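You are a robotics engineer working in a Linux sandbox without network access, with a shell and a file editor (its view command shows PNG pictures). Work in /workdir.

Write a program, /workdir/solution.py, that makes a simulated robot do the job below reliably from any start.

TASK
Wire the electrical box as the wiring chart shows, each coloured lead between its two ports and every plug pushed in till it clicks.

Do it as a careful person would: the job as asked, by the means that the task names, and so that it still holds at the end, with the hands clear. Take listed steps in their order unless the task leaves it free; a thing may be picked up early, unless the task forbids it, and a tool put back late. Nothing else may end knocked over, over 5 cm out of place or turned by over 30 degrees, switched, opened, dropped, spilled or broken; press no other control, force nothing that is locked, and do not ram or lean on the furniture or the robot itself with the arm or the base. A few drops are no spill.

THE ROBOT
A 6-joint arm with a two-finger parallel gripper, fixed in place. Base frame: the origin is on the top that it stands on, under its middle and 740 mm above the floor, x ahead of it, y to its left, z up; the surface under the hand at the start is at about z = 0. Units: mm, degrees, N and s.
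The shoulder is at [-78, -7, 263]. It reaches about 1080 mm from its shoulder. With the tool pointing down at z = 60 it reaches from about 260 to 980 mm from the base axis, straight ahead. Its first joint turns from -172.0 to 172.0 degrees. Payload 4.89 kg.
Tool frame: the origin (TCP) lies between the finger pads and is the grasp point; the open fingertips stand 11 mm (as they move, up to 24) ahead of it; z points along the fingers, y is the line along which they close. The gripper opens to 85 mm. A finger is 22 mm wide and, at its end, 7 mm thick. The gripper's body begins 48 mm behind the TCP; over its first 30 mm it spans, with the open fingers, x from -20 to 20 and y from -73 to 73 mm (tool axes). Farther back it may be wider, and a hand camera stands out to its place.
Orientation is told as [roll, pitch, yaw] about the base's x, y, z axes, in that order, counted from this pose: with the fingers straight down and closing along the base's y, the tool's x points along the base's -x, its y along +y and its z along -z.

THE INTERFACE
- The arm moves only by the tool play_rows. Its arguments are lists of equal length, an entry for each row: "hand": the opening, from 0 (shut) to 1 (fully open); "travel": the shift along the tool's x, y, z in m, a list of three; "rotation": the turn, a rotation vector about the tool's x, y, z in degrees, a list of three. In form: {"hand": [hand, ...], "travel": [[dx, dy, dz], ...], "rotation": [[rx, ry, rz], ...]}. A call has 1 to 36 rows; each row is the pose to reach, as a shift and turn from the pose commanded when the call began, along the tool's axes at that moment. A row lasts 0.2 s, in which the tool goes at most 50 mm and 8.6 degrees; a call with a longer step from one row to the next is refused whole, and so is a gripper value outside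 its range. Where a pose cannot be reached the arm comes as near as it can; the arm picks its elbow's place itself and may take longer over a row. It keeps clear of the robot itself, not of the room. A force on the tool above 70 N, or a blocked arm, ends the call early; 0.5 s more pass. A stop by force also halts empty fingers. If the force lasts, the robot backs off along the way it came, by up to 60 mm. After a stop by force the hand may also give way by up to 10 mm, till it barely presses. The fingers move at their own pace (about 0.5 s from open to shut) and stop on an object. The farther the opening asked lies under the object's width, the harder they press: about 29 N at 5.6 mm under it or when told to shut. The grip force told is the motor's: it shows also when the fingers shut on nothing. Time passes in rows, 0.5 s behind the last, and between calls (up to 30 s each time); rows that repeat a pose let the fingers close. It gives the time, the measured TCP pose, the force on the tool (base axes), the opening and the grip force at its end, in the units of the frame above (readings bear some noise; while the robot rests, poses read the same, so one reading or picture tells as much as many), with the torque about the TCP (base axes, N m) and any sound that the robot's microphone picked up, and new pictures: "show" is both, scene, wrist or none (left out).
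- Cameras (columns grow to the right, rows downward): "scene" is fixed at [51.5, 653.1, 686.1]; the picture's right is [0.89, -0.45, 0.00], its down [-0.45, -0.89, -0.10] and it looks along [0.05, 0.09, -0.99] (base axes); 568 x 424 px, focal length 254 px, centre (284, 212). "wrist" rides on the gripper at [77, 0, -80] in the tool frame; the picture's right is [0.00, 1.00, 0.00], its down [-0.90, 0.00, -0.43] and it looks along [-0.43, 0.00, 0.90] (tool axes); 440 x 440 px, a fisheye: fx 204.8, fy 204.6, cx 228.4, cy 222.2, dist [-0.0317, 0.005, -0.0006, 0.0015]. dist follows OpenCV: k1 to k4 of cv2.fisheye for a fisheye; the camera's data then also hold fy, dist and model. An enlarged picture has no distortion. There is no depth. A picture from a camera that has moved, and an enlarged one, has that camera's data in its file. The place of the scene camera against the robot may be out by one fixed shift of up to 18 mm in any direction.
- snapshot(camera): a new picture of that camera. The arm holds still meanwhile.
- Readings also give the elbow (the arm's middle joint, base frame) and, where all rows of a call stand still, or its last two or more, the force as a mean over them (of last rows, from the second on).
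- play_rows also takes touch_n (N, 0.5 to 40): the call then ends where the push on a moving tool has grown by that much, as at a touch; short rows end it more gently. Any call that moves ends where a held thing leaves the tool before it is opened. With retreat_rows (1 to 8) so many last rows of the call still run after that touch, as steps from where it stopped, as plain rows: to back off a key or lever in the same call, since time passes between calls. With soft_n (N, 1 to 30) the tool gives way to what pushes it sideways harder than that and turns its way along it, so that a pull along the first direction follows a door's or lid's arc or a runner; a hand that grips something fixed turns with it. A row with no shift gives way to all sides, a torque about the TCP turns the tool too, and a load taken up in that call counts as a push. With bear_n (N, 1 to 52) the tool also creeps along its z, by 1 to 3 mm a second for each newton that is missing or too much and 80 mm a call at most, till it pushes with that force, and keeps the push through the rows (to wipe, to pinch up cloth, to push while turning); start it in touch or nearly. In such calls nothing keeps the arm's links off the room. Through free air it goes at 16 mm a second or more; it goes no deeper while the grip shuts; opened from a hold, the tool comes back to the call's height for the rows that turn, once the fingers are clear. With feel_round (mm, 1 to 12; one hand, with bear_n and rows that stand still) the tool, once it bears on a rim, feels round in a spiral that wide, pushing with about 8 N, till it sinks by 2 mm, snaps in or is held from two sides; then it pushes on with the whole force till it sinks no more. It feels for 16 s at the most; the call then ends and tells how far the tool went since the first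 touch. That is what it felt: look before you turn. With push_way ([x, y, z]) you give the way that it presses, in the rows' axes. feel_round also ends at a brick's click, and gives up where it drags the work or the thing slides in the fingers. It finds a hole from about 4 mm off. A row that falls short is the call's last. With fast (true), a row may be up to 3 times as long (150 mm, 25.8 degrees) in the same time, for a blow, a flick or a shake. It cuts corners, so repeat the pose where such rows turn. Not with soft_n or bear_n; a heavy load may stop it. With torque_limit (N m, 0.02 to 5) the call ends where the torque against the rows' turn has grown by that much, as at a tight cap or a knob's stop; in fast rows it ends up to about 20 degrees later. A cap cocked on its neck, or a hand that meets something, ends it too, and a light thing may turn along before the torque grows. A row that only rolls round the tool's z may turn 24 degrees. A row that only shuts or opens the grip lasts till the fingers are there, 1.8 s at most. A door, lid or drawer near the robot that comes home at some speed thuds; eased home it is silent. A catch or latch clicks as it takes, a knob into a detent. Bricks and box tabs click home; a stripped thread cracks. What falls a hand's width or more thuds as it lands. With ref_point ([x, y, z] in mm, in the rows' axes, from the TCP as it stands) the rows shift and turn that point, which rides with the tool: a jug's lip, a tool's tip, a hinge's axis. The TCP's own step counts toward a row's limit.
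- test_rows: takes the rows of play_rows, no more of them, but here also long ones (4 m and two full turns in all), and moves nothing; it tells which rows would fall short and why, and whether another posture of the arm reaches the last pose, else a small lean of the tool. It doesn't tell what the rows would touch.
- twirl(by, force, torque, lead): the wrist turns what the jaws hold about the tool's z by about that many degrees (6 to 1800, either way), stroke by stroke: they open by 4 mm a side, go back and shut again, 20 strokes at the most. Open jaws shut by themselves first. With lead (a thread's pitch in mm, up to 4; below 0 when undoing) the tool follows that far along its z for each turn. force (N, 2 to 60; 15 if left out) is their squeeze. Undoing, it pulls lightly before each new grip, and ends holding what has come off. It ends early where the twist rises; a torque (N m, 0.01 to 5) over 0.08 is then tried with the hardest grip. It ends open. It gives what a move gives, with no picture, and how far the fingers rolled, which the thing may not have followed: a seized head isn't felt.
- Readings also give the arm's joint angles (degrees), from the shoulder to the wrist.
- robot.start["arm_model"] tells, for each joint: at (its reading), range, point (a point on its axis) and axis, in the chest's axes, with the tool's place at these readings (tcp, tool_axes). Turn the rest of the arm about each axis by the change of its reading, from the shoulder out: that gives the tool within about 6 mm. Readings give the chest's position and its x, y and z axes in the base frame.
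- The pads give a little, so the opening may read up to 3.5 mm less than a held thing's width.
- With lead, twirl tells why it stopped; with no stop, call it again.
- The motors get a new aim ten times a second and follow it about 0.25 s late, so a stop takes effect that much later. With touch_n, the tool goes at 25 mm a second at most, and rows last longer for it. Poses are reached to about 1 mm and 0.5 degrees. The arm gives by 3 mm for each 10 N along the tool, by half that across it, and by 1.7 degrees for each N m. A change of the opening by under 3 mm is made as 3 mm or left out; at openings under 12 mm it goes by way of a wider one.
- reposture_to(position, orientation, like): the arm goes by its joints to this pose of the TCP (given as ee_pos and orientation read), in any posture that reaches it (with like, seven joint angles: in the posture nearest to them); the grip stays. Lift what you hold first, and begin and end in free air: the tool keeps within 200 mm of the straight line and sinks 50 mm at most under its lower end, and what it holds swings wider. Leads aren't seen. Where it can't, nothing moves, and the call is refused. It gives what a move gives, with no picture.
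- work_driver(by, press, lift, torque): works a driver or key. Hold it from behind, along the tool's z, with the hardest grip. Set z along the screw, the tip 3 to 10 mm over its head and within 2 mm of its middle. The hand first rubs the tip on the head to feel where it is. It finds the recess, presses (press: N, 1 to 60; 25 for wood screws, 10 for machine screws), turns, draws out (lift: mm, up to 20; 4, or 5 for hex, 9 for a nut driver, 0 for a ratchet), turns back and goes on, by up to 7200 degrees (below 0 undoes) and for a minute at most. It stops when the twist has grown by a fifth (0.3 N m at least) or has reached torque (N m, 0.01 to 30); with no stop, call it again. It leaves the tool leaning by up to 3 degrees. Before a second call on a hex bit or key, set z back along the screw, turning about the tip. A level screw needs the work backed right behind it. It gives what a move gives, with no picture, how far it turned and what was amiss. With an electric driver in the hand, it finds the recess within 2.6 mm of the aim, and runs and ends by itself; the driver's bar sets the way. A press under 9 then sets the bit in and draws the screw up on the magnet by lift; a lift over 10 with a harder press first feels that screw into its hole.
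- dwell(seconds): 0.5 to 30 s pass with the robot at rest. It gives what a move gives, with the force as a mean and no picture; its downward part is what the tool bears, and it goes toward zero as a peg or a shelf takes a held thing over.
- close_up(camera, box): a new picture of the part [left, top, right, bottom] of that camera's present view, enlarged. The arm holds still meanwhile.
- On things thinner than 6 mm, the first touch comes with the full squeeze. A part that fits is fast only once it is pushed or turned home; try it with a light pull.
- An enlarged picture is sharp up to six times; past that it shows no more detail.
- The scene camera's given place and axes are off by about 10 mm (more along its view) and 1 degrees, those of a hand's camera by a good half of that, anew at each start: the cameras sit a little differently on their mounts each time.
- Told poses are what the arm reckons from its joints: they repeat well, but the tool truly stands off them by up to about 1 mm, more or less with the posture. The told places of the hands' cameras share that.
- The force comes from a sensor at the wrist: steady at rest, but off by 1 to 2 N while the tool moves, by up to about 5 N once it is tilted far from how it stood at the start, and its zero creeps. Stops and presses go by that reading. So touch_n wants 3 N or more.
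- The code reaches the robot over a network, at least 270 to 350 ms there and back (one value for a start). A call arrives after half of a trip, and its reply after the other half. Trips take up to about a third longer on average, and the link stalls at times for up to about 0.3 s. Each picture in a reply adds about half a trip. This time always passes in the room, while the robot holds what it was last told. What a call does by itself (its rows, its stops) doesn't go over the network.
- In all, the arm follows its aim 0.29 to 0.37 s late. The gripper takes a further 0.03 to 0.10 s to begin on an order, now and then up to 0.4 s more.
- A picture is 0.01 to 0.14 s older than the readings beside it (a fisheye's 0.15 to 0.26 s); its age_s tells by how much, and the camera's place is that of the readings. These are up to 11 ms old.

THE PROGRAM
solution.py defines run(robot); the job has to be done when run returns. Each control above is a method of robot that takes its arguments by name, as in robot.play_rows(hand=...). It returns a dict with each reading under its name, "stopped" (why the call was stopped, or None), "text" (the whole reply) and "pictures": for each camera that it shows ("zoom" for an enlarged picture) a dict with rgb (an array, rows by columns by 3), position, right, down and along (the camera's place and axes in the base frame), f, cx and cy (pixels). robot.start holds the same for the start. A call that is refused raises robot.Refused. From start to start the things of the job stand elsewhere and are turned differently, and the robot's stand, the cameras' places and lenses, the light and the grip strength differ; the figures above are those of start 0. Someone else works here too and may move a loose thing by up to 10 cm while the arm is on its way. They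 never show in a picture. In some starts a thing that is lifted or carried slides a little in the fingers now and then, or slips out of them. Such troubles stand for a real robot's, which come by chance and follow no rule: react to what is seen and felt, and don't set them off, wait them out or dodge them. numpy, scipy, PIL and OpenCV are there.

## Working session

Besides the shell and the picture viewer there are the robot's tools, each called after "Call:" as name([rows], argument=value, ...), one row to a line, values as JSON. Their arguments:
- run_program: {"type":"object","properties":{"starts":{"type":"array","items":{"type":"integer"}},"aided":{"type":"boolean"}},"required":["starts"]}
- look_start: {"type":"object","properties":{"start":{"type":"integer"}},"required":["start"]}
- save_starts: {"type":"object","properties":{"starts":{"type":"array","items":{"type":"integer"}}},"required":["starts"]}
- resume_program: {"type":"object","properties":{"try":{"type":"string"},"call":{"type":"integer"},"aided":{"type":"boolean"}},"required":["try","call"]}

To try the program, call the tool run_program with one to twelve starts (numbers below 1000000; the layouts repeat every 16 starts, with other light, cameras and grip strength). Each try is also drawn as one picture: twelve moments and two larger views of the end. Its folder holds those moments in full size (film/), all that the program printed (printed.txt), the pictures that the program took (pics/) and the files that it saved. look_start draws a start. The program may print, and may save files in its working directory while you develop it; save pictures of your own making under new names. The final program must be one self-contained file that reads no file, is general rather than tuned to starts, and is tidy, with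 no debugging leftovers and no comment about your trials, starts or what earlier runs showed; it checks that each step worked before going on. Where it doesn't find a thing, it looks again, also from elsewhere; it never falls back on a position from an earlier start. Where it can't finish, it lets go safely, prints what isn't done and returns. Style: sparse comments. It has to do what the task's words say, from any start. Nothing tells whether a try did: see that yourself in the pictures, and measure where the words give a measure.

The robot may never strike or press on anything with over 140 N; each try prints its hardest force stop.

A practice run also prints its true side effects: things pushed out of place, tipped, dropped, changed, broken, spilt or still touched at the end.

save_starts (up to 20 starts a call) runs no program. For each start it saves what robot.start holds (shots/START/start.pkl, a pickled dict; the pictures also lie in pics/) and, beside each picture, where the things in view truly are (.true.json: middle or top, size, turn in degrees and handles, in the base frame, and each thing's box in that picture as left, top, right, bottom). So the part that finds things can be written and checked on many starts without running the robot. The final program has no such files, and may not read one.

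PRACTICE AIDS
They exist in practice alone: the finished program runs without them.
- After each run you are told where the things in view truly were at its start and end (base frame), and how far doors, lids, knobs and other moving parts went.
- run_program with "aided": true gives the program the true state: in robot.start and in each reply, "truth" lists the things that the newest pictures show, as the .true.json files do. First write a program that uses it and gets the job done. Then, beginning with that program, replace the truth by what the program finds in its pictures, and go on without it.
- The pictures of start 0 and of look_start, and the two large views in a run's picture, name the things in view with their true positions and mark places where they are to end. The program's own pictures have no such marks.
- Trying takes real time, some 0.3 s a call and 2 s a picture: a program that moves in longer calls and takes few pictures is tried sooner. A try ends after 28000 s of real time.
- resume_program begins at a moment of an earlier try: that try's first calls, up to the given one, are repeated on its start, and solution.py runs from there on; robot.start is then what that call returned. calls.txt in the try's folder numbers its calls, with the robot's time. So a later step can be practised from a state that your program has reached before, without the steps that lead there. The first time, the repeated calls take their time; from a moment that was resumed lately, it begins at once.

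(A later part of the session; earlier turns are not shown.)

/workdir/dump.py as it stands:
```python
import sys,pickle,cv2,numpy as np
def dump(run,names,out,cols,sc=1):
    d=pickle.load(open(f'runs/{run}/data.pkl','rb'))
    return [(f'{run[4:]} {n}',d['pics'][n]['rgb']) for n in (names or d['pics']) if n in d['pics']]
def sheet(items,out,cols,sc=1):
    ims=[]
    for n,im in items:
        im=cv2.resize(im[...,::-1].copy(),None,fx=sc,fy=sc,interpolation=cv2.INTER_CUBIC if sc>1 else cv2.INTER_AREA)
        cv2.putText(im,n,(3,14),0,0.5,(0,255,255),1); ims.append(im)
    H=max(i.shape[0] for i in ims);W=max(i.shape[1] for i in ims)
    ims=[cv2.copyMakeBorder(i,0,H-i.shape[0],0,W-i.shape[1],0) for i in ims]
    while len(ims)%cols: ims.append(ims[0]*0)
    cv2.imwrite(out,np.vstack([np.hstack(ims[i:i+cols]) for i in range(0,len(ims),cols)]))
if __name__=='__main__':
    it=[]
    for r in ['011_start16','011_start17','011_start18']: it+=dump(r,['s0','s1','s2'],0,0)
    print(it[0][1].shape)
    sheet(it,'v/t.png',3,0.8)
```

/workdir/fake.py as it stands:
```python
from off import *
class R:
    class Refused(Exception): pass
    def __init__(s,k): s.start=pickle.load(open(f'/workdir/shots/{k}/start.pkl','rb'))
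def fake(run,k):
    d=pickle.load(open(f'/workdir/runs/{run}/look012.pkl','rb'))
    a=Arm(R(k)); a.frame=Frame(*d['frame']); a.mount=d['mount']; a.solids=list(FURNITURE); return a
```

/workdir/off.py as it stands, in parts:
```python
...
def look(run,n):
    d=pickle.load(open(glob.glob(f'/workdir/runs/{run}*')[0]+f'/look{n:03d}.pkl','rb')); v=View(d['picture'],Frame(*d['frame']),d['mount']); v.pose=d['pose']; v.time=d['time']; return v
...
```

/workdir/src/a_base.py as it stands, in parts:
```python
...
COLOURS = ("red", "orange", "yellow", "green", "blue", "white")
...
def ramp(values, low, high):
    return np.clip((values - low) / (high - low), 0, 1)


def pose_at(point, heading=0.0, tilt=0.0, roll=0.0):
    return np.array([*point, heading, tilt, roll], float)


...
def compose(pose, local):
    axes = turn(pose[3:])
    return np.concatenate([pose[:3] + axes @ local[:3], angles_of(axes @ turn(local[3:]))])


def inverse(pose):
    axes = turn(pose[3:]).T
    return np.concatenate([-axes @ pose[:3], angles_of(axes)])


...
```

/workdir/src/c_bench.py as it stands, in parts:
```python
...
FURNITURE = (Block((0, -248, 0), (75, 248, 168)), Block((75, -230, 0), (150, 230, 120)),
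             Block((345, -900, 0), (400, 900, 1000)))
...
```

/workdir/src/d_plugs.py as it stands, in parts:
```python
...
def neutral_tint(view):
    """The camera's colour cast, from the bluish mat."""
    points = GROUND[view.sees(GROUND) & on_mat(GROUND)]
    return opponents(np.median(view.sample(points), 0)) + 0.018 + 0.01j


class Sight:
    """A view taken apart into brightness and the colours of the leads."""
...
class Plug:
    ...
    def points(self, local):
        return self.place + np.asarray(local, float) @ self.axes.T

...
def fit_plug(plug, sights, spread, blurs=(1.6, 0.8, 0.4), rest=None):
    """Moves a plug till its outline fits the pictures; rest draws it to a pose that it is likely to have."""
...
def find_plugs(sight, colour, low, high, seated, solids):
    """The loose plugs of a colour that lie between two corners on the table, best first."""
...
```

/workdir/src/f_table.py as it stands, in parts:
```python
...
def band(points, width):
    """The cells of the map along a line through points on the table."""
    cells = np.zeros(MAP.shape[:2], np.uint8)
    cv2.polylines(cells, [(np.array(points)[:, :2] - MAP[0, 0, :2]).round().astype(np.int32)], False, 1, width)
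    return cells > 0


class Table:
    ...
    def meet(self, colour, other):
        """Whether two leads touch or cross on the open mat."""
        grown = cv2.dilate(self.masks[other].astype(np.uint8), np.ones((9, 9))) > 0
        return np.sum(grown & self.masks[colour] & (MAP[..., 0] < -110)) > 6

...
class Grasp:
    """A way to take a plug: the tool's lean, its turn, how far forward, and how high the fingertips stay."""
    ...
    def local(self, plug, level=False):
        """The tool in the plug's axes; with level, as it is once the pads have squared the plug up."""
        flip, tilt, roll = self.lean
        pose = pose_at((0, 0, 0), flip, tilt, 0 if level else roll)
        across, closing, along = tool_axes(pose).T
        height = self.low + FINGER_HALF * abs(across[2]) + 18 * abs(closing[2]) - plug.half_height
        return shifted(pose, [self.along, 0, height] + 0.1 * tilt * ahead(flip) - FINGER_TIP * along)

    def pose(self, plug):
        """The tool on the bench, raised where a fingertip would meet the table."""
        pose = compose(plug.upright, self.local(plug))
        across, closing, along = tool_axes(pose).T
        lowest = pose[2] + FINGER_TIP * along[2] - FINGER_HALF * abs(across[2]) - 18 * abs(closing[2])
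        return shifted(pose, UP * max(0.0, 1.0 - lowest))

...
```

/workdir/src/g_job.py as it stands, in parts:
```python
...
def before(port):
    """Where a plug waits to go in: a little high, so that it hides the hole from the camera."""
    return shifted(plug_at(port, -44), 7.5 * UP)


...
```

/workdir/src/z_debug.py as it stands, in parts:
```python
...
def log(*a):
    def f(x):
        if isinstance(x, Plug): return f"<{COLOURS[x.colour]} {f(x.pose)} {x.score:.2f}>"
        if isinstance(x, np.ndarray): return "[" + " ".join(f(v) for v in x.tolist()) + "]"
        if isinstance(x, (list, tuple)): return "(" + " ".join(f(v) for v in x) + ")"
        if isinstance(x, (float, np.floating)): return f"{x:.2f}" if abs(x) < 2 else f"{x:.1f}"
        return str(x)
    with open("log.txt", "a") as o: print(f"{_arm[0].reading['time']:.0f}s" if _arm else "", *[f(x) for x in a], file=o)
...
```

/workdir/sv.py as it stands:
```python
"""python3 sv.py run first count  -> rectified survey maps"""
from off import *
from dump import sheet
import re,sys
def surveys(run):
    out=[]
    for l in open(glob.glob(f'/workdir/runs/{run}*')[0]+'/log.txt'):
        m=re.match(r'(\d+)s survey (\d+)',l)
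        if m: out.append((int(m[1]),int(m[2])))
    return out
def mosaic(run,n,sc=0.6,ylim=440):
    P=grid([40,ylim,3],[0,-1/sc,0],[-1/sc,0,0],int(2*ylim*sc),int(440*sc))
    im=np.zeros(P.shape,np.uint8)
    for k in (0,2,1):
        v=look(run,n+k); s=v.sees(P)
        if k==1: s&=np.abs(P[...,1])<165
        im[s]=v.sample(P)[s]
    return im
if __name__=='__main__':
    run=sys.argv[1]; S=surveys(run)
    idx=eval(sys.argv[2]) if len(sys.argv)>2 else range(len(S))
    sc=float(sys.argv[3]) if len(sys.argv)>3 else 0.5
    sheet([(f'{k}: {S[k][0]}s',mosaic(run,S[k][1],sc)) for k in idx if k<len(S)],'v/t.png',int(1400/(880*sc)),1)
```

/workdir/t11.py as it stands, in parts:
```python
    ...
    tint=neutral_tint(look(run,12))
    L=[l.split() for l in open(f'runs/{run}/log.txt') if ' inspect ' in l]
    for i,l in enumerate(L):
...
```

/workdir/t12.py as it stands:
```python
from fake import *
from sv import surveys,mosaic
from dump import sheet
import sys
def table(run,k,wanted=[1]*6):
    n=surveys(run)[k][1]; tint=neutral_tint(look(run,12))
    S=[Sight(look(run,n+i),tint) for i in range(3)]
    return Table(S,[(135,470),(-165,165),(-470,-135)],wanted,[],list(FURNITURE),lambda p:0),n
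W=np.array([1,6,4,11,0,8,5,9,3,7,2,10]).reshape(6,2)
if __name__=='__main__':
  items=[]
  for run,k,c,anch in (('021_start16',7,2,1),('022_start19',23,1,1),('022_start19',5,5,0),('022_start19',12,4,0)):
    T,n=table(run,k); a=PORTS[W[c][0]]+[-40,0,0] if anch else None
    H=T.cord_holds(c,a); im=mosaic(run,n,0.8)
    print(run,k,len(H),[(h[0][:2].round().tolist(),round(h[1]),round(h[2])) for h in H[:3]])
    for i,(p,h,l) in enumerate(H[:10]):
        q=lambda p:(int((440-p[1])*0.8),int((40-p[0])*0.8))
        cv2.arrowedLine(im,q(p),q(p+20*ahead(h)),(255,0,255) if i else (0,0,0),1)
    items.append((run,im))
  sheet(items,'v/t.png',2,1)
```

View /workdir/v/t.png

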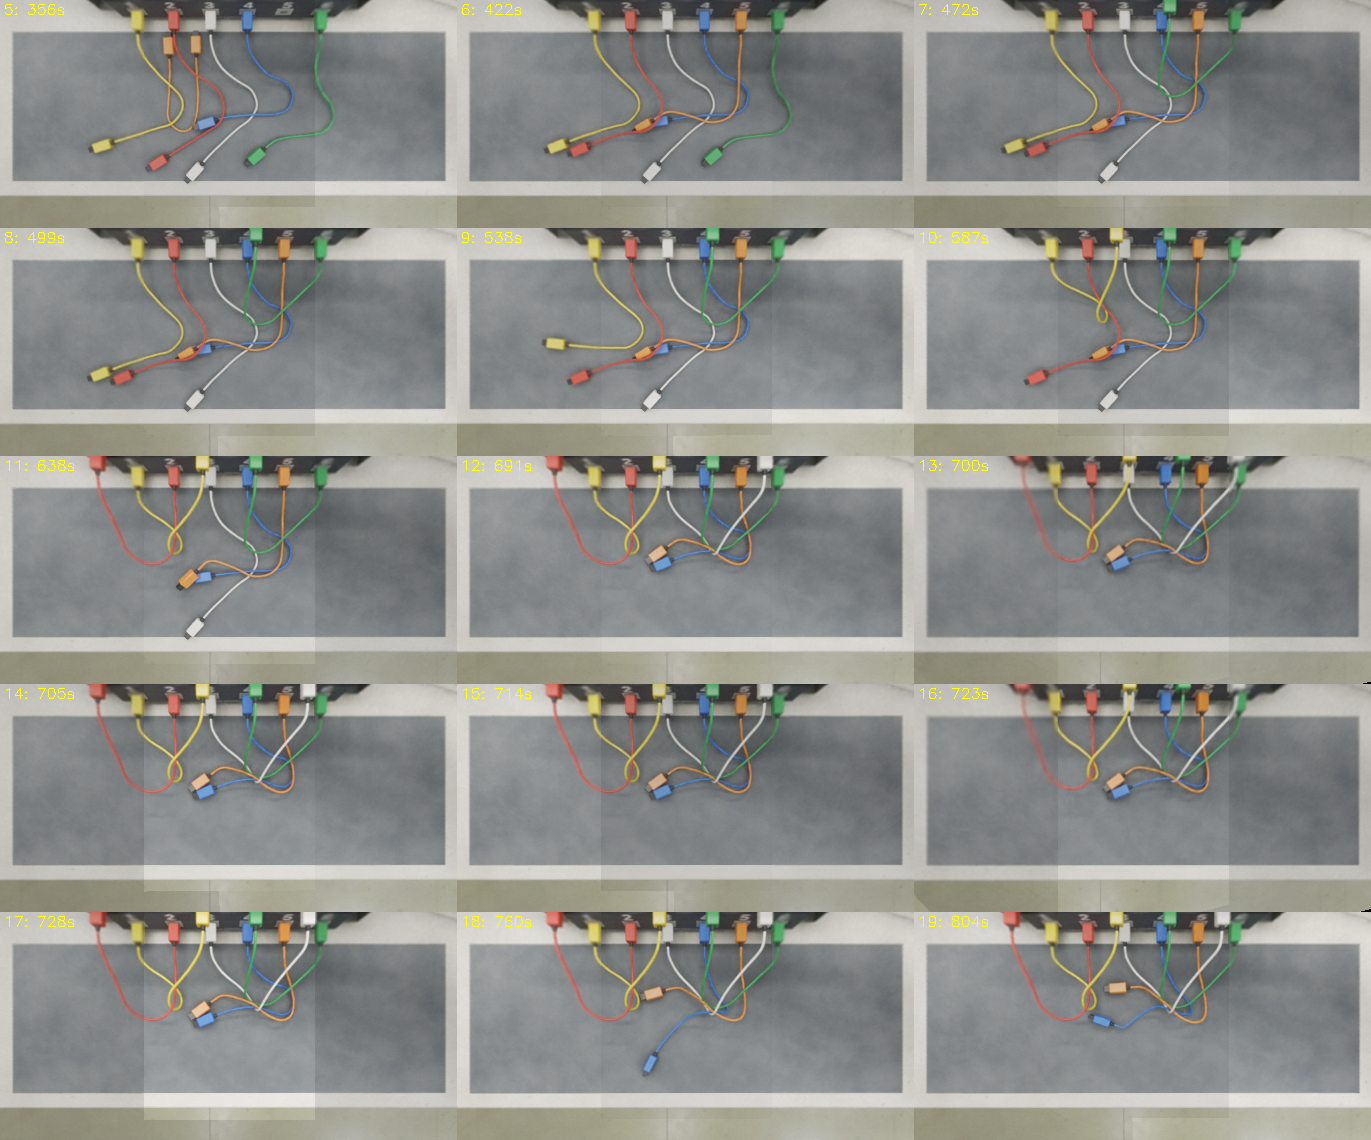

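```bash
cd /workdir && awk '$1+0>=668 && $1+0<=790' runs/029_start49/log.txt | grep -vE "costs|survey" | cut -c1-200; echo; awk '$1+0>=470 && $1+0<=650' runs/029_start54/log.txt | grep -vE "costs|survey" | cut -c1-170; cat > t16.py <<'E'
from sv import *
items=[]
for a in sys.argv[1:]:
    run,ks=a.split(':'); S=surveys(run)
    items+=[(f'{run[-2:]} {k}: {S[k][0]}s',mosaic(run,S[k][1],0.52)) for k in eval(ks+',') if k<len(S)]
sheet(items,'v/t.png',3,1)
E
python3 t16.py 029_start49:6,9,10,11,12,14 029_start54:6,7,8,9,12,16
```

```text
677s next <yellow [-146.5 9.3 7.0 -27.4 0.00 0.00] 0.64> 8
683s examine 107 <yellow [-140.5 10.2 7.0 166.5 0.00 0.00] 0.98>
692s grasp 108 <yellow [-142.6 11.5 9.5 158.6 -33.0 19.6] 0.27> <yellow [-141.1 10.3 4.0 170.6 -19.5 -5.2] 0.46> 3.0 (0 0 0) 13 1.50 [0.00 0.00 45.0]
692s TROUBLE the plug has been moved
708s next <yellow [-138.4 14.7 7.0 -181.7 0.00 0.00] 0.82> 8
719s examine 114 <yellow [-138.6 13.5 7.0 -0.17 0.00 0.00] 0.56>
728s grasp 115 <yellow [-136.7 15.7 15.8 6.7 15.7 18.7] 0.24> <yellow [-136.3 13.5 8.7 -7.9 -6.5 111.8] 0.27> 10.0 (0 15 0) 13 5.2 [0.00 0.00 45.0]
735s width 3.2 [0.24 0.11 0.64 0.07 -0.19 0.23] [-0.45 1.23 1.29]
735s TROUBLE the fingers did not close on the plug
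746s next <yellow [-71.7 194.8 7.0 -65.3 0.00 0.00] 0.58> 8
752s examine 121
752s TROUBLE the plug is not where it was
763s next <yellow [-133.1 28.1 7.0 -18.4 0.00 0.00] 0.61> 8
768s examine 127 <yellow [-130.3 26.2 7.0 154.4 0.00 0.00] 0.58>
772s grasp 128 <yellow [-131.9 27.8 16.4 163.5 -19.3 -15.3] 0.42> <yellow [-131.9 27.8 16.2 174.6 -21.3 -47.7] 0.45> 3.5 (180 0 0) 13 1.50 [0.00 0.00 45.0]
778s STOP stopped in row 1: the force on the tool passed its limit at  [-150.4 29.8 30.6 -16.5 19.3 15.3] [-150.8 29.7 30.5 -16.4 19.4 15.4] [-1.17 1.43 12.0]
778s width 18.8 [-0.43 -0.07 -0.18 0.17 0.15 0.15] [-1.17 1.43 12.0]
778s carry [-131.6 28.1 115.0 163.6] [-137.1 67.7 115.0 163.6] [-190.0 80.0 80.0 45.0] [-190.0 80.0 40.0 45.0] [-190.0 80.0 30.0 45.0]
781s TROUBLE the plug slipped out

473s width 18.0 [0.14 -0.06 0.56 0.22 0.00 -0.16] [0.76 -0.30 0.16]
473s carry [-199.8 -234.8 100.0 -118.2] [-120.0 -38.0 143.5 0.00] [-79.0 -38.0 123.5 0.00] [-44.0 -38.0 113.5 0.00]
482s held 72 [2.2 -0.50 -1.24 0.09 3.2 0.07] (0.42 0.42 0.42) 18.0
487s push -17.7 [-13.9 0.60 -0.80] 
489s press -13.0 [-20.1 1.03 -1.10] heard: snap
491s eased -13.0 [-10.1 -1.90 -2.2]
495s SEATED 9
501s next <white [-202.5 104.6 7.0 72.0 0.00 0.00] 1.00> 10
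507s examine 78 <white [-202.6 104.7 7.0 71.9 0.00 0.00] 1.01>
513s grasp 79 <white [-202.7 104.3 7.1 72.0 0.95 1.11] 0.50> <white [-202.5 104.8 6.8 72.0 0.13 -2.7] 0.52> 1.63 (180 -35 0) -1.50 5.2 [0.00 0.00 45.0]
519s width 18.0 [-0.45 0.00 -0.04 0.02 -0.00 0.08] [0.23 -0.39 0.94]
519s carry [-187.2 82.6 100.0 72.1] [-120.0 -114.0 143.5 0.00] [-79.0 -114.0 123.5 0.00] [-44.0 -114.0 113.5 0.00]
527s held 80 [6.3 -0.57 -0.34 -0.13 -0.06 -1.68] (0.42 0.41 0.41) 18.0
535s push -25.0 [-2.9 -0.00 -1.10] 
538s held 81 [0.03 0.22 -0.07 0.08 -0.01 -0.13] (0.43 0.43 0.43) 18.0
546s push -24.6 [-1.90 0.40 -0.80] 
549s held 82 [0.14 -0.54 -0.04 -0.10 -0.02 -0.24] (0.43 0.43 0.43) 18.0
557s push -26.6 [-2.4 0.50 -0.30] 
560s held 83 [-0.17 0.28 -0.16 -0.08 -0.06 -0.07] (0.43 0.43 0.43) 18.0
568s push -26.3 [-1.00 -0.00 -0.40] 
571s held 84 [-0.01 0.19 0.01 -0.30 -0.01 0.13] (0.43 0.42 0.42) 18.0
579s push -25.4 [-1.70 0.50 -0.20] 
582s held 85 [0.03 -0.01 -0.08 0.23 0.02 -0.25] (0.43 0.43 0.43) 18.0
586s push -24.9 [-1.20 -0.30 -0.10] 
590s held 86 [-0.40 -0.06 -0.08 -0.36 0.01 0.24] (0.43 0.43 0.43) 18.0
594s push -26.3 [-1.80 0.10 0.70] 
596s TROUBLE the plug did not go in
619s next <white [-184.1 -128.6 7.0 -24.2 0.00 0.00] 0.80> 10
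626s examine 92
626s TROUBLE the plug is not where it was
637s next <white [51.7 273.9 7.0 -130.0 0.00 0.00] 0.67> 10
646s examine 98
646s TROUBLE the plug is not where it was
```

View /workdir/v/t.png

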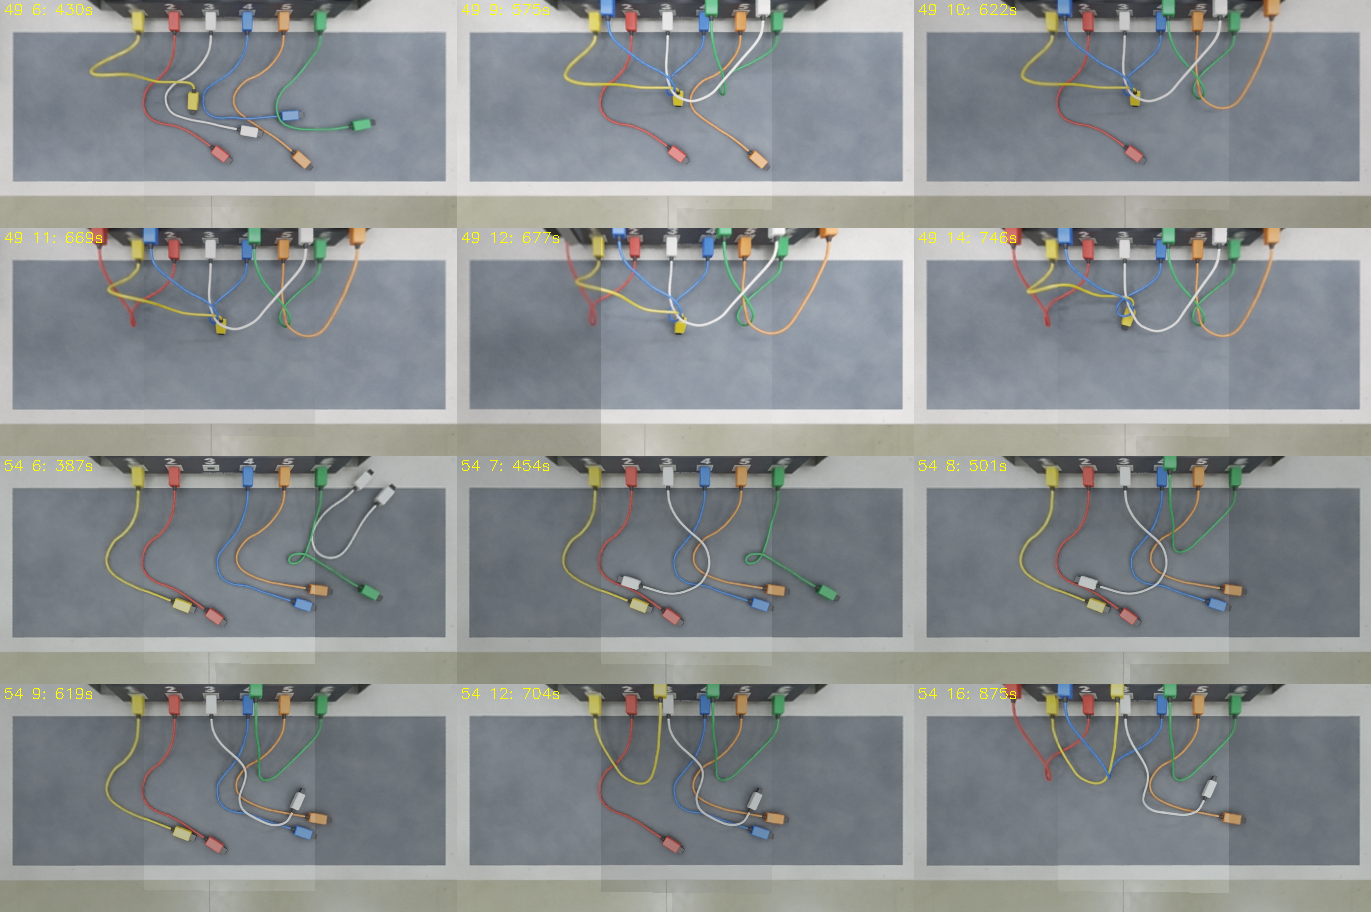

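```bash
cd /workdir && sed -n 110,223p src/d_plugs.py; cat > t17.py <<'E'
from off import *
from dump import sheet
items=[]
for a in sys.argv[1:]:
    run,ks=a.split(':')
    for k in eval(ks+','):
        v=look(run,k); items.append((f'{run[-2:]} {k} {v.time:.0f}s',cv2.resize(v.rgb,(340,340),interpolation=cv2.INTER_AREA)))
sheet(items,'v/t.png',4,1)
E
python3 t17.py 029_start54:79,80,83,92 029_start49:107,108,115,128; awk '$1+0>=340 && $1+0<=432' runs/029_start49/log.txt | grep -E "next|carry" | cut -c1-220
```

```text
            for at in (np.arange(count := 48 if part == "body" else 14) + 0.5) / count * ends[-1]:
                k = int(np.searchsorted(ends, at))
                a, b, share = ring[k], ring[(k + 1) % len(ring)], 1 - (ends[k] - at) / lengths[k]
                pixel, (du, dv) = uv[a] + share * (uv[b] - uv[a]), (uv[b] - uv[a]) / lengths[k]
                if all(cv2.pointPolygonTest(hulls[other], tuple(pixel), False) < 0 for other in hiders[part]):
                    points.append(corners[a] + share * (corners[b] - corners[a]))
                    normals.append(np.array([dv, -du]) * np.sign(np.dot([dv, -du], pixel - uv.mean(0))))
                    dark.append(part != "body")
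        return np.array(points), np.array(normals), np.array(dark)


def outline_scorer(plug, sight, blur):
    """A function that rates poses near the plug's by the contrast along the outline, blurred over so many mm."""
    view = sight.view
    points, normals, dark = plug.outline(view)
    across = np.linalg.norm(np.ptp(view.project(plug.place + view.axes[:, :2].T * [[0.7], [-0.7]]), axis=0)) / 1.4
    reach = max(blur * across, 0.9)
    layers = cv2.GaussianBlur(np.dstack([sight.tone(plug.colour), -sight.light]), (0, 0), 0.5 * reach)
    layer = dark.astype(int)
    either_way = 0.6 if plug.colour == WHITE else 0.0

    def score(poses):
        uv = view.project(poses[:, None, :3] + points @ turn(poses[:, 3:]).transpose(0, 2, 1))
        drop = (pixels(layers, uv - reach * normals) - pixels(layers, uv + reach * normals))[:, np.arange(len(layer)), layer]
        drop = np.maximum(drop, -either_way * drop * ~dark)
        return np.mean(drop / (drop + np.where(dark, 0.35, 0.2)), 1)
    return score


def strain(poses, likely, freedom):
    return 0.012 * np.log1p(np.sum(((poses - likely) / freedom) ** 2, -1))


def fit_plug(plug, sights, spread, blurs=(1.6, 0.8, 0.4), rest=None):
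    """Moves a plug till its outline fits the pictures; rest draws it to a pose that it is likely to have."""
    noise = np.random.default_rng(0)
    spread = np.array(spread, float)
    step = np.diag(spread)
    for blur in blurs:
        scorers = [outline_scorer(plug, sight, blur) for sight in sights]
        pose = plug.pose
        for _ in range(5):
            moves = noise.standard_normal((110, 6)) @ step
            moves[0] = 0
            poses = pose + np.concatenate([moves[:, :3] @ turn([plug.heading, 0, 0]).T, moves[:, 3:]], 1)
            scores = np.mean([scorer(poses) for scorer in scorers], 0)
            best = np.argsort((0 if rest is None else strain(poses, *rest)) - scores)[:16]
            pose = poses[best[:8]].mean(0)
            values, vectors = np.linalg.eigh(0.7 * moves[best].T @ moves[best] / len(best) + 0.2 * step.T @ step)
            step = (vectors * np.sqrt(np.maximum(values, 0))).T
        plug = Plug(plug.colour, pose, float(np.mean([scorer(pose[None]) for scorer in scorers])))
        step = np.linalg.qr(np.concatenate([step, np.diag(0.12 * blur * spread)]))[1]
    return plug


@functools.cache
def plug_kernels():
    """For each heading, the kernels that pick out a plug's body, its surroundings, and its dark ends."""
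    offsets = grid([-36, -36, 0], [CELL, 0, 0], [0, CELL, 0], 49, 49).reshape(-1, 3)
    x, y, _ = np.moveaxis(offsets @ turn([[heading, 0, 0] for heading in HEADINGS]), -1, 0)

    def zone(at_x, half_x, at_y, half_y):
        weights = ramp(half_x - np.abs(x - at_x), -0.7, 0.7) * ramp(half_y - np.abs(np.abs(y) - at_y), -0.7, 0.7)
        return (weights / weights.sum(1, keepdims=True)).astype(np.float32).T
    nose, cord = zone(22, 4, 0, 5), zone(-29, 4, 0, 1.8)
    ends = 0.5 * zone(-20, 2.5, 0, 2.5) + 0.25 * nose - 0.25 * cord - 0.3 * zone(-22, 4, 8, 3) - 0.2 * zone(23, 4, 12, 3)
    return zone(0, 15, 0, 7), 0.15 * cord - 0.2 * nose - 0.2 * zone(0, 14, 14, 3), ends


def find_plugs(sight, colour, low, high, seated, solids):
    """The loose plugs of a colour that lie between two corners on the table, best first."""
    view, low = sight.view, np.array(low, float) - 36
    points = grid([*low, 11], [CELL, 0, 0], [0, CELL, 0], *((np.array(high) + 36 - low) / CELL).astype(int))
    free = np.ones(sight.light.shape, np.float32)
    for plug in seated:
        plug.paint(view, free, 0, 2)
    valid = view.sees(points) * view.sample(points, free) * np.all([solid.distance(points - [8, 0, 0]) > 0 for solid in solids], 0)
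    body = (view.sample(points, sight.mask(colour)) * valid).astype(np.float32)
    hollows = cv2.morphologyEx(view.sample(points, sight.light), cv2.MORPH_BLACKHAT, np.ones((11, 11)))
    dark = (ramp(hollows, 0.1, 0.55) * valid).astype(np.float32)
    likely = (cv2.blur(body, (9, 9)) > 0.55) & (cv2.dilate(dark, np.ones((33, 33))) > 0.3)
    v, u = np.nonzero(likely[24:-24, 24:-24])
    if not len(v):
        return []
    body, dark = (sliding_window_view(layer, (49, 49))[v, u].reshape(len(v), -1) for layer in (body, dark))
    inner, around, ends = plug_kernels()
    match = (body @ inner) ** 2 * (0.45 + body @ around + dark @ ends)
    places, found = points[v + 24, u + 24] - 4 * UP, []
    while match.max() > 0.45 and len(found) < 8:
        k, first = np.unravel_index(match.argmax(), match.shape)
        gaps = np.linalg.norm(places - places[k], axis=1)
        for way in (first, (first + len(HEADINGS) // 2) % len(HEADINGS)):
            plug = fit_plug(Plug(colour, pose_at(places[k], HEADINGS[way])), [sight], (2.5, 2.5, 0, 6, 0, 0), (1.6, 0.8))
            plug.score += 0.5 * match[gaps < 4, way].max()
            found.append(plug)
        match[gaps < 14] = 0
    return distinct(found)


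def distinct(plugs):
    """Leaves out the plugs that claim a part of a better one."""
    spine = [[x, 0, 0] for x in (-20, -8, 0, 8, 21)]
    kept = []
    for plug in sorted(plugs, key=lambda p: -p.score):
        if all(np.linalg.norm(plug.points(spine)[:, None] - other.points(spine), axis=2).min() > 7.5 for other in kept):
            kept.append(plug)
    return kept


def settle_plug(plug, sights):
    """The exact pose of a plug on the table: flat, on its side, or propped up and twisted by a cord."""
    fits = []
    for roll, height, freedom in ((0, BODY[2], 1), (90, BODY[1], 1), (30, 13, 2.5), (-30, 13, 2.5), (65, 13, 2.5), (-65, 13, 2.5)):
        start = pose_at([*plug.place[:2], height], plug.heading, 8 * (1 - freedom), roll)
350s next <green [-128.2 299.8 7.0 15.8 0.00 0.00] 1.00> 5
372s carry [-90.0 244.7 280.0 14.6] [-90.0 244.7 390.0 14.6] [-197.5 -299.0 390.0 -60.0] [-197.5 -299.0 340.0 -60.0] [-195.0 -160.0 170.0 -48.0] [-100.0 -160.0 70.0 0.00] [-44.0 -160.0 47.5 0.00]
430s next <green [-198.4 -251.4 7.0 -77.5 0.00 0.00] 0.90> 9
```

View /workdir/v/t.png

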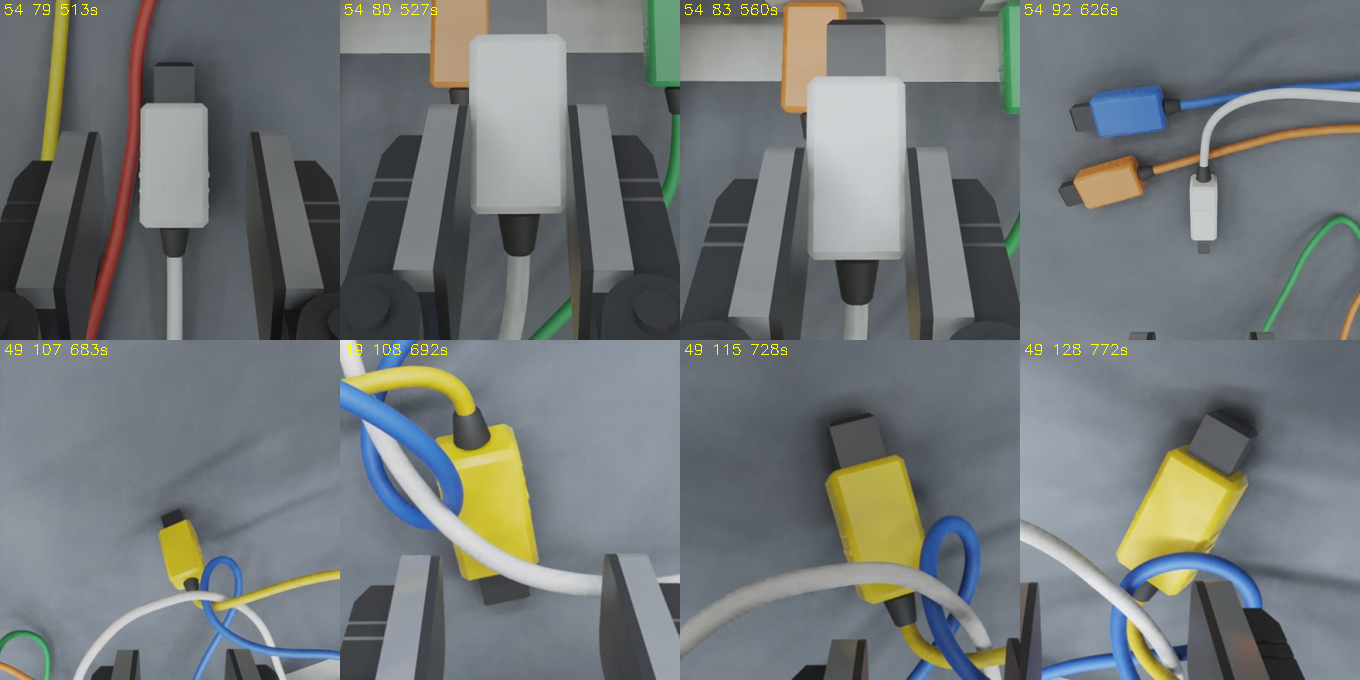

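```bash
cd /workdir && sed -n 223,240p src/d_plugs.py; cat > t18.py <<'E'
from off import *
import re
def held(run):
    col=None; out=[]
    L=open(f'runs/{run}/log.txt').read().split('\n')
    for i,l in enumerate(L):
        m=re.search(r'next <(\w+).*> (\d+)$',l)
        if m: col,port=COLOURS.index(m[1]),int(m[2])
        m=re.search(r'grasp .*\((\d+) (-?\d+) (-?\d+)\) (\S+) (\S+)',l)
        if m: g=[float(x) for x in m.groups()]
        m=re.search(r' held (\d+) \[([^\]]*)\]',l)
        if m and g[0]==180: out.append((int(m[1]),col,port,g,m[2],L[i+1].split()[1:3]))
    return out
for run in sorted(os.path.basename(r) for r in glob.glob('runs/029*')):
    tint=neutral_tint(look(run,12))
    for n,col,port,g,d,nx in held(run):
        s=Sight(look(run,n),tint); s.chroma*=ramp(s.light-np.percentile(s.light,90),-1.15,-0.85)
        e=before(port); fr=np.array([6,1,6,1,8,2])
        fits=[fit_plug(Plug(col,e+[x,0,z,0,t,0]),[s],(2,0.4,2,0.5,5,0.5),(2.0,1.0,0.5,0.3,0.3),(e,fr)) for x,z,t in ((0,0,0),(3,-3,-10),(3,3,10),(3,0,0))]
        f=max(fits,key=lambda f:f.score); grip=compose(inverse(f.pose),s.view.pose)
        G0=Grasp(g[1],g[2],g[0],g[3],g[4]).local(Plug(col,pose_at((0,0,7))),True)
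        rel=compose(G0,inverse(grip))
        print(run[-2:],n,COLOURS[col],g[1],g[4],rel[[0,2,4]],round(f.score,2),'|',' '.join(np.array(d.split())[[0,2,4]]),*nx)
run='029_start54'; tint=neutral_tint(look(run,12))
s=Sight(look(run,92),tint); print([(p.pose[:4],p.score) for p in find_plugs(s,5,np.array([-209,-153]),np.array([-159,-103]),[],FURNITURE)])
E
python3 t18.py
```

```text
        start = pose_at([*plug.place[:2], height], plug.heading, 8 * (1 - freedom), roll)
        rest = start, np.array([1e3, 1e3, 1.0, 1e3, 3.0, 5.0]) * freedom ** 2
        fit = fit_plug(Plug(plug.colour, start), sights, (2, 2, 0, 4, 0, 0), (1.6, 0.7))
        fit = fit_plug(fit, sights, (1.5, 1, 1.5 * freedom, 2, 4 * freedom, 6 * freedom), (1.2, 0.6, 0.35), rest)
        fits.append((fit.score - 0.015 * (freedom - 1), fit))
    return max(fits, key=lambda pair: pair[0])[1]
49 16 red -41.0 1.5 [ 0.14 -1.4   6.28] 0.52 | -0.39 -0.13 -0.03 push -19.6
49 54 green -41.0 1.5 [ 0.51 -0.56  7.46] 0.49 | -0.06 0.00 0.02 push -19.8
51 154 blue -35.0 1.5 [ 1.12 -3.87 -3.71] 0.39 | 1.46 -3.1 1.30 held 155
51 155 blue -35.0 1.5 [ 1.37 -3.26  1.3 ] 0.41 | -0.07 -0.03 -0.03 push -25.5
51 156 blue -35.0 1.5 [ 0.91 -3.54 -2.38] 0.41 | -0.21 -0.01 0.02 push -27.5
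51 157 blue -35.0 1.5 [ 0.73 -3.54 -1.73] 0.4 | -0.21 -0.03 0.00 push -27.7
51 158 blue -35.0 1.5 [ 1.09 -3.02  1.18] 0.41 | 0.12 -0.02 -0.02 push -27.8
51 159 blue -35.0 1.5 [ 0.75 -3.39 -0.8 ] 0.42 | -0.19 -0.02 -0.00 push -22.2
52 126 yellow -35.0 1.5 [1.07 0.13 1.29] 0.46 | 0.94 -0.02 -0.08 push -19.6
54 80 white -35.0 5.2 [ 5.66  0.25 -9.82] 0.45 | 6.3 -0.34 -0.06 push -25.0
54 81 white -35.0 5.2 [ 6.13 -0.88 -2.19] 0.44 | 0.03 -0.07 -0.01 push -24.6
54 82 white -35.0 5.2 [ 6.28 -0.52 -2.94] 0.44 | 0.14 -0.04 -0.02 push -26.6
54 83 white -35.0 5.2 [ 6.11 -1.37 -2.08] 0.44 | -0.17 -0.16 -0.06 push -26.3
54 84 white -35.0 5.2 [ 6.15 -0.65 -2.2 ] 0.43 | -0.01 0.01 -0.01 push -25.4
54 85 white -35.0 5.2 [ 6.32 -1.15  0.41] 0.43 | 0.03 -0.08 0.02 push -24.9
54 86 white -35.0 5.2 [ 5.94 -1.07  0.69] 0.45 | -0.40 -0.08 0.01 push -26.3
57 120 green -35.0 1.5 [-1.22 -0.97 -3.43] 0.45 | -0.98 -0.08 -0.07 push -19.5
58 155 green -35.0 1.5 [ 0.19 -0.08  5.5 ] 0.43 | -0.20 -0.16 -0.06 push -19.7
[(array([-181.26, -128.89,    7.  ,  -23.18]), np.float32(0.68305004))]
```

```bash
cd /workdir && cat > t19.py <<'E'
from sv import *
items=[]
for r in sorted(glob.glob(f'runs/{sys.argv[1]}*')):
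    run=os.path.basename(r); S=surveys(run)
    t=[int(l.split('s')[0]) for l in open(r+'/log.txt') if ' gauge ' in l]
    if not t: continue
    k=next(k for k,s in enumerate(S) if s[0]>t[0])
    for kk in ((0,k) if len(sys.argv)>2 else (k,)): items.append((f'{run[-2:]} {kk}',mosaic(run,S[kk][1],0.4,430)[8:156]))
sheet(items,'v/t.png',4,1)
E
python3 t19.py 029 1
```

```text
(no output)
```

View /workdir/v/t.png

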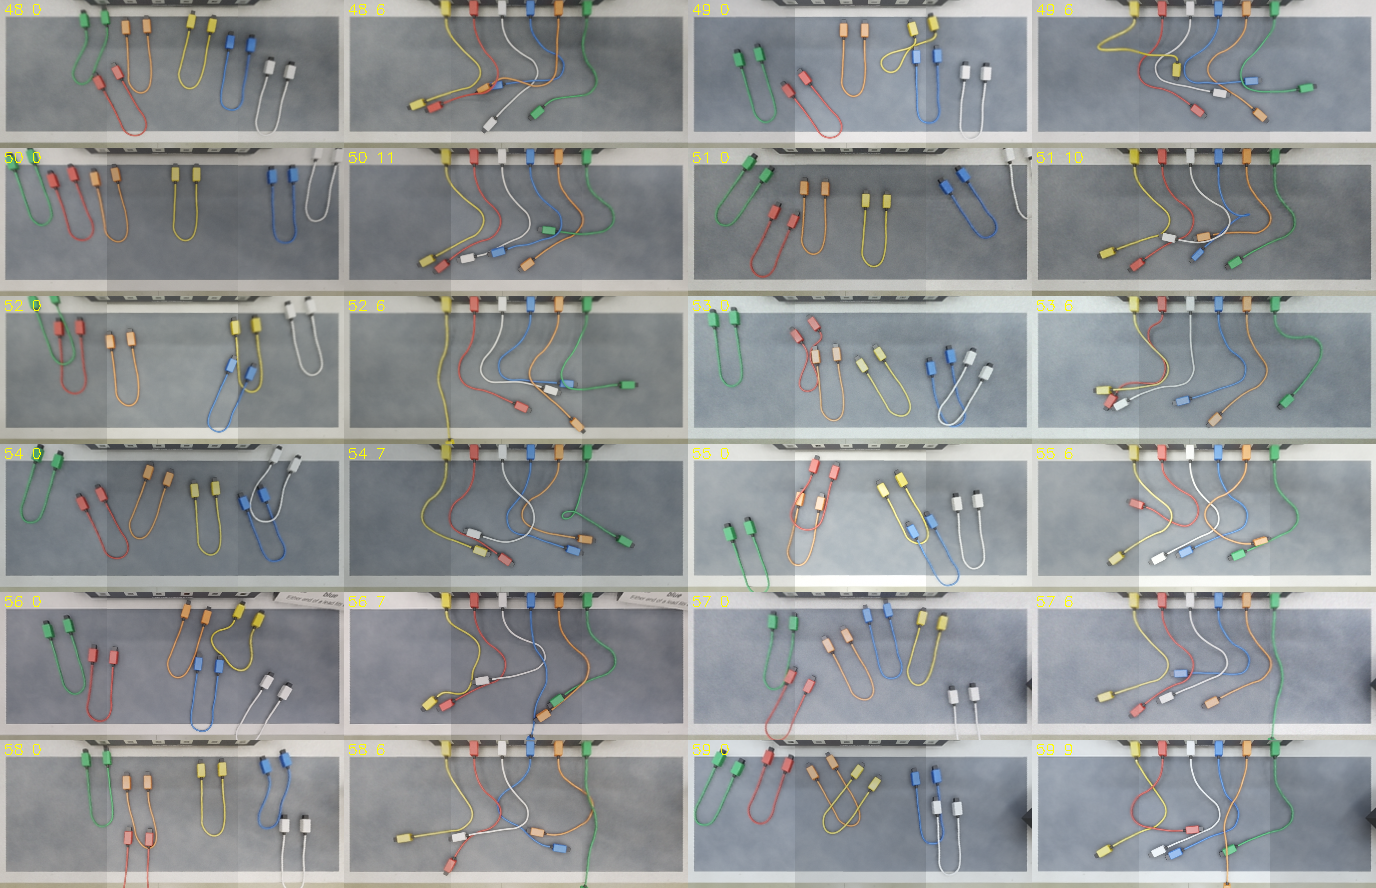

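```bash
cd /workdir && cat > t20.py <<'E'
from t12 import *
import re
def breaks(T,colour,other):
    own=T.masks[colour].copy()
    for plug in T.plugs:
        if plug.colour==colour: own|=band(plug.points([[-12,0,0],[-27,0,0]]),5)
    own=own.astype(np.uint8)
    others=cv2.dilate(T.masks[other].astype(np.uint8),np.ones((7,7)))
    _,pieces,stats,_=cv2.connectedComponentsWithStats(own)
    joined=cv2.connectedComponents(own|others)[1]
    groups=[joined[pieces==k][0] for k in np.flatnonzero(stats[:,4]>30)[1:]]
    return len(groups)-len(set(groups))
for r in sorted(glob.glob('runs/029*')):
    run=os.path.basename(r); S=surveys(run); L=open(r+'/log.txt').read().split('\n')
    t=[int(l.split('s')[0]) for l in L if ' gauge ' in l][0]
    k=next(k for k,s in enumerate(S) if s[0]>t); order=[]
    for l in L:
        m=re.search(r'next <(\w+)',l)
        if m: c=COLOURS.index(m[1])
        if 'SEATED' in l and len(order)<6: order.append(c)
    T,n=table(run,k)
    print(run[-2:],''.join(COLOURS[c][0] for c in order),*[f'{COLOURS[a][0]}<{COLOURS[b][0]}:{breaks(T,a,b)}{breaks(T,b,a)}' for a,b in itertools.combinations(order,2) if T.meet(a,b)])
E
python3 t20.py
```

```text
48 wbgryo w<b:00 w<o:00 b<r:30 b<o:41 r<o:01
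49 ryowbg r<y:10 r<o:10 r<b:00 y<o:00 y<w:01 o<w:00 o<b:10 b<g:10
50 roygwb o<y:10 o<g:10 y<g:00 g<b:10 w<b:00
51 gorybw o<r:00 o<b:11 o<w:20 r<w:10 y<w:00 b<w:20
52 wboygr w<b:00 w<o:10 w<r:00 b<o:10 b<g:00 b<r:10 o<r:00
53 orwgyb o<r:11 o<y:32 r<w:00 r<y:22
54 rybgow r<y:00 r<o:00 r<w:00 y<o:00 b<w:20 o<w:20
55 wrbgyo w<b:00 w<o:20 r<y:11 r<o:10 b<o:20 g<y:10 g<o:10 y<o:10
56 rwygbo r<w:10 r<y:00 r<o:00 w<b:20 y<g:11 y<o:10 g<o:20 b<o:00
57 borwgy b<r:10 b<w:10 o<r:10
58 gybrwo g<y:11 g<o:12 y<w:00 y<o:12 b<r:20 b<w:30 b<o:00 r<w:10 r<o:00
59 ywbgor y<g:01 y<o:21 y<r:20 w<r:00 b<o:20 b<r:00 g<o:10 o<r:10
```

```bash
cd /workdir && for s in 50 51; do grep -B3 "no way to carry" runs/029_start$s/log.txt | grep -E "grasp" | cut -c1-200; done;  grep -B1 "lies otherwise" runs/029_start5[689]/log.txt | grep grasp | cut -c22-200; grep -E "next|STAGED|SEATED|carry" runs/029_start50/log.txt | awk '$1+0>300 && $1+0<640' | cut -c1-150; grep -A3 "came down" runs/029_start59/log.txt | head -1;  grep -B2 "came down" runs/029_start59/log.txt | cut -c1-170; grep -A12 "next <yellow.* 0$" runs/029_start59/log.txt | grep -E "held|push|press|eased" | cut -c1-100; grep gauge runs/029_start59/log.txt
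```

```text
358s grasp 55 <white [-0.17 -408.5 6.1 -10.1 -0.44 0.85] 0.42> <white [-0.96 -408.3 6.9 -9.9 0.93 0.50] 0.45> 2.9 (0 -30 0) 0 1.50 [0.00 0.00 45.0]
249s grasp 37 <white [14.2 -416.4 6.6 11.9 1.62 -0.28] 0.50> <white [14.2 -416.7 6.9 11.9 1.23 0.31] 0.52> 2.5 (0 -15 0) 0 1.50 [0.00 0.00 45.0]
469s grasp 67 <white [14.5 -415.3 6.7 12.3 0.79 -1.19] 0.49> <white [14.5 -415.6 6.9 12.1 1.02 -0.04] 0.53> 2.9 (0 -30 0) 0 1.50 [0.00 0.00 45.0]
txt-383s grasp 52 <orange [-43.4 -82.3 7.0 -19.2 0.16 -0.80] 0.57> <orange [-43.7 -82.4 7.3 -19.0 0.75 -1.57] 0.57> 0.07 (0 35 0) -1.50 1.50 [0.00 0.00 45.0]
txt-670s grasp 104 <blue [-249.3 -105.9 7.2 -96.3 0.83 0.02] 0.44> <blue [-252.0 -106.1 12.2 -96.7 -0.08 75.8] 0.45> 2.3 (0 0 0) 0 1.50 [0.00 0.00 45.0]
txt-695s grasp 111 <blue [-249.3 -106.0 6.7 -96.5 -0.06 -0.32] 0.40> <blue [-252.1 -106.4 12.1 -97.3 -0.85 74.9] 0.45> 2.6 (0 -15 0) 0 1.50 [0.00 0.00 45.0]
txt-720s grasp 118 <blue [-249.3 -106.2 6.9 -96.4 0.50 0.55] 0.43> <blue [-252.1 -106.2 12.0 -96.7 -0.05 76.8] 0.45> 2.7 (0 15 0) 0 1.50 [0.00 0.00 45.0]
txt-337s grasp 53 <orange [-36.0 73.3 7.0 14.2 0.52 -0.28] 0.56> <orange [-36.2 73.3 7.4 14.2 0.55 -0.03] 0.57> 0.51 (0 41 0) -6 1.50 [0.00 0.00 45.0]
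332s SEATED 5
339s next <white [-1.04 -408.4 7.0 -11.1 0.00 0.00] 0.81> 2
364s TROUBLE there is no way to carry the plug
383s next <white [7.6 -357.4 7.0 -10.0 0.00 0.00] 0.83> 2
402s carry [-72.9 -274.4 80.0 -10.3] [-130.0 -80.0 80.0 -10.0] [-130.0 -80.0 40.0 -10.0] [-130.0 -80.0 30.0 -10.0]
418s STAGED
424s next <white [-110.6 -318.3 7.0 -52.3 0.00 0.00] 1.13> 2
442s carry [-90.0 -85.8 280.0 -51.8] [-90.0 -85.8 390.0 -51.8] [-222.5 171.0 390.0 60.0] [-222.5 171.0 340.0 60.0] [-220.0 32.0 170.0 48.0] [-100.0 32
482s SEATED 2
489s next <blue [-48.6 -297.0 7.0 -1.25 0.00 0.00] 0.90> 3
509s carry [-72.4 -232.0 80.0 -0.78] [-130.0 -80.0 80.0 -1.00] [-130.0 -80.0 40.0 -1.00] [-130.0 -80.0 30.0 -1.00]
525s STAGED
532s next <blue [-77.6 -222.3 7.0 -21.4 0.00 0.00] 0.85> 3
548s carry [-84.8 -239.0 80.0 -20.0] [-120.0 -280.0 80.0 -20.0] [-100.0 -280.0 40.0 -20.0] [-100.0 -280.0 30.0 -20.0]
562s STAGED
570s next <blue [-103.3 -279.9 7.0 -31.0 0.00 0.00] 0.92> 3
587s carry [-103.1 -77.1 280.0 -30.7] [-103.1 -77.1 390.0 -30.7] [-197.5 107.0 390.0 60.0] [-197.5 107.0 340.0 60.0] [-195.0 -32.0 170.0 48.0] [-100.0
629s SEATED 3
363s TROUBLE a finger came down on something
355s examine 59 <red [-43.1 179.4 7.0 -13.0 0.00 0.00] 1.20>
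359s grasp 60 <red [-43.1 179.6 7.1 -13.2 0.21 -0.53] 0.55> <red [-43.2 179.5 7.3 -13.1 0.99 -0.58] 0.56> 0.07 (0 35 0) -1.50 1.50 [-25.1 5.8 36.9]
363s TROUBLE a finger came down on something
81s held 16 [0.87 -1.07 0.02 0.42 -0.45 -0.05] (0.55 0.55 0.55) 18.0
90s push -18.3 [-1.63 0.50 0.60] 
92s press -13.4 [-17.4 -2.9 2.5] heard: snap
94s eased -13.5 [-10.9 0.30 2.3]
494s gauge 80 0:-0.0/0.48 1:0.9/0.48 2:0.9/0.42 3:0.9/0.49 4:0.8/0.47 5:0.8/0.43
881s gauge 151 0:0.1/0.34 1:0.8/0.50 2:0.7/0.34 3:0.7/0.32 4:0.7/0.49 5:0.9/0.35 6:1.0/0.50 7:0.9/0.43 8:0.9/0.46 9:0.7/0.48 10:0.8/0.46 11:0.7/0.48
```

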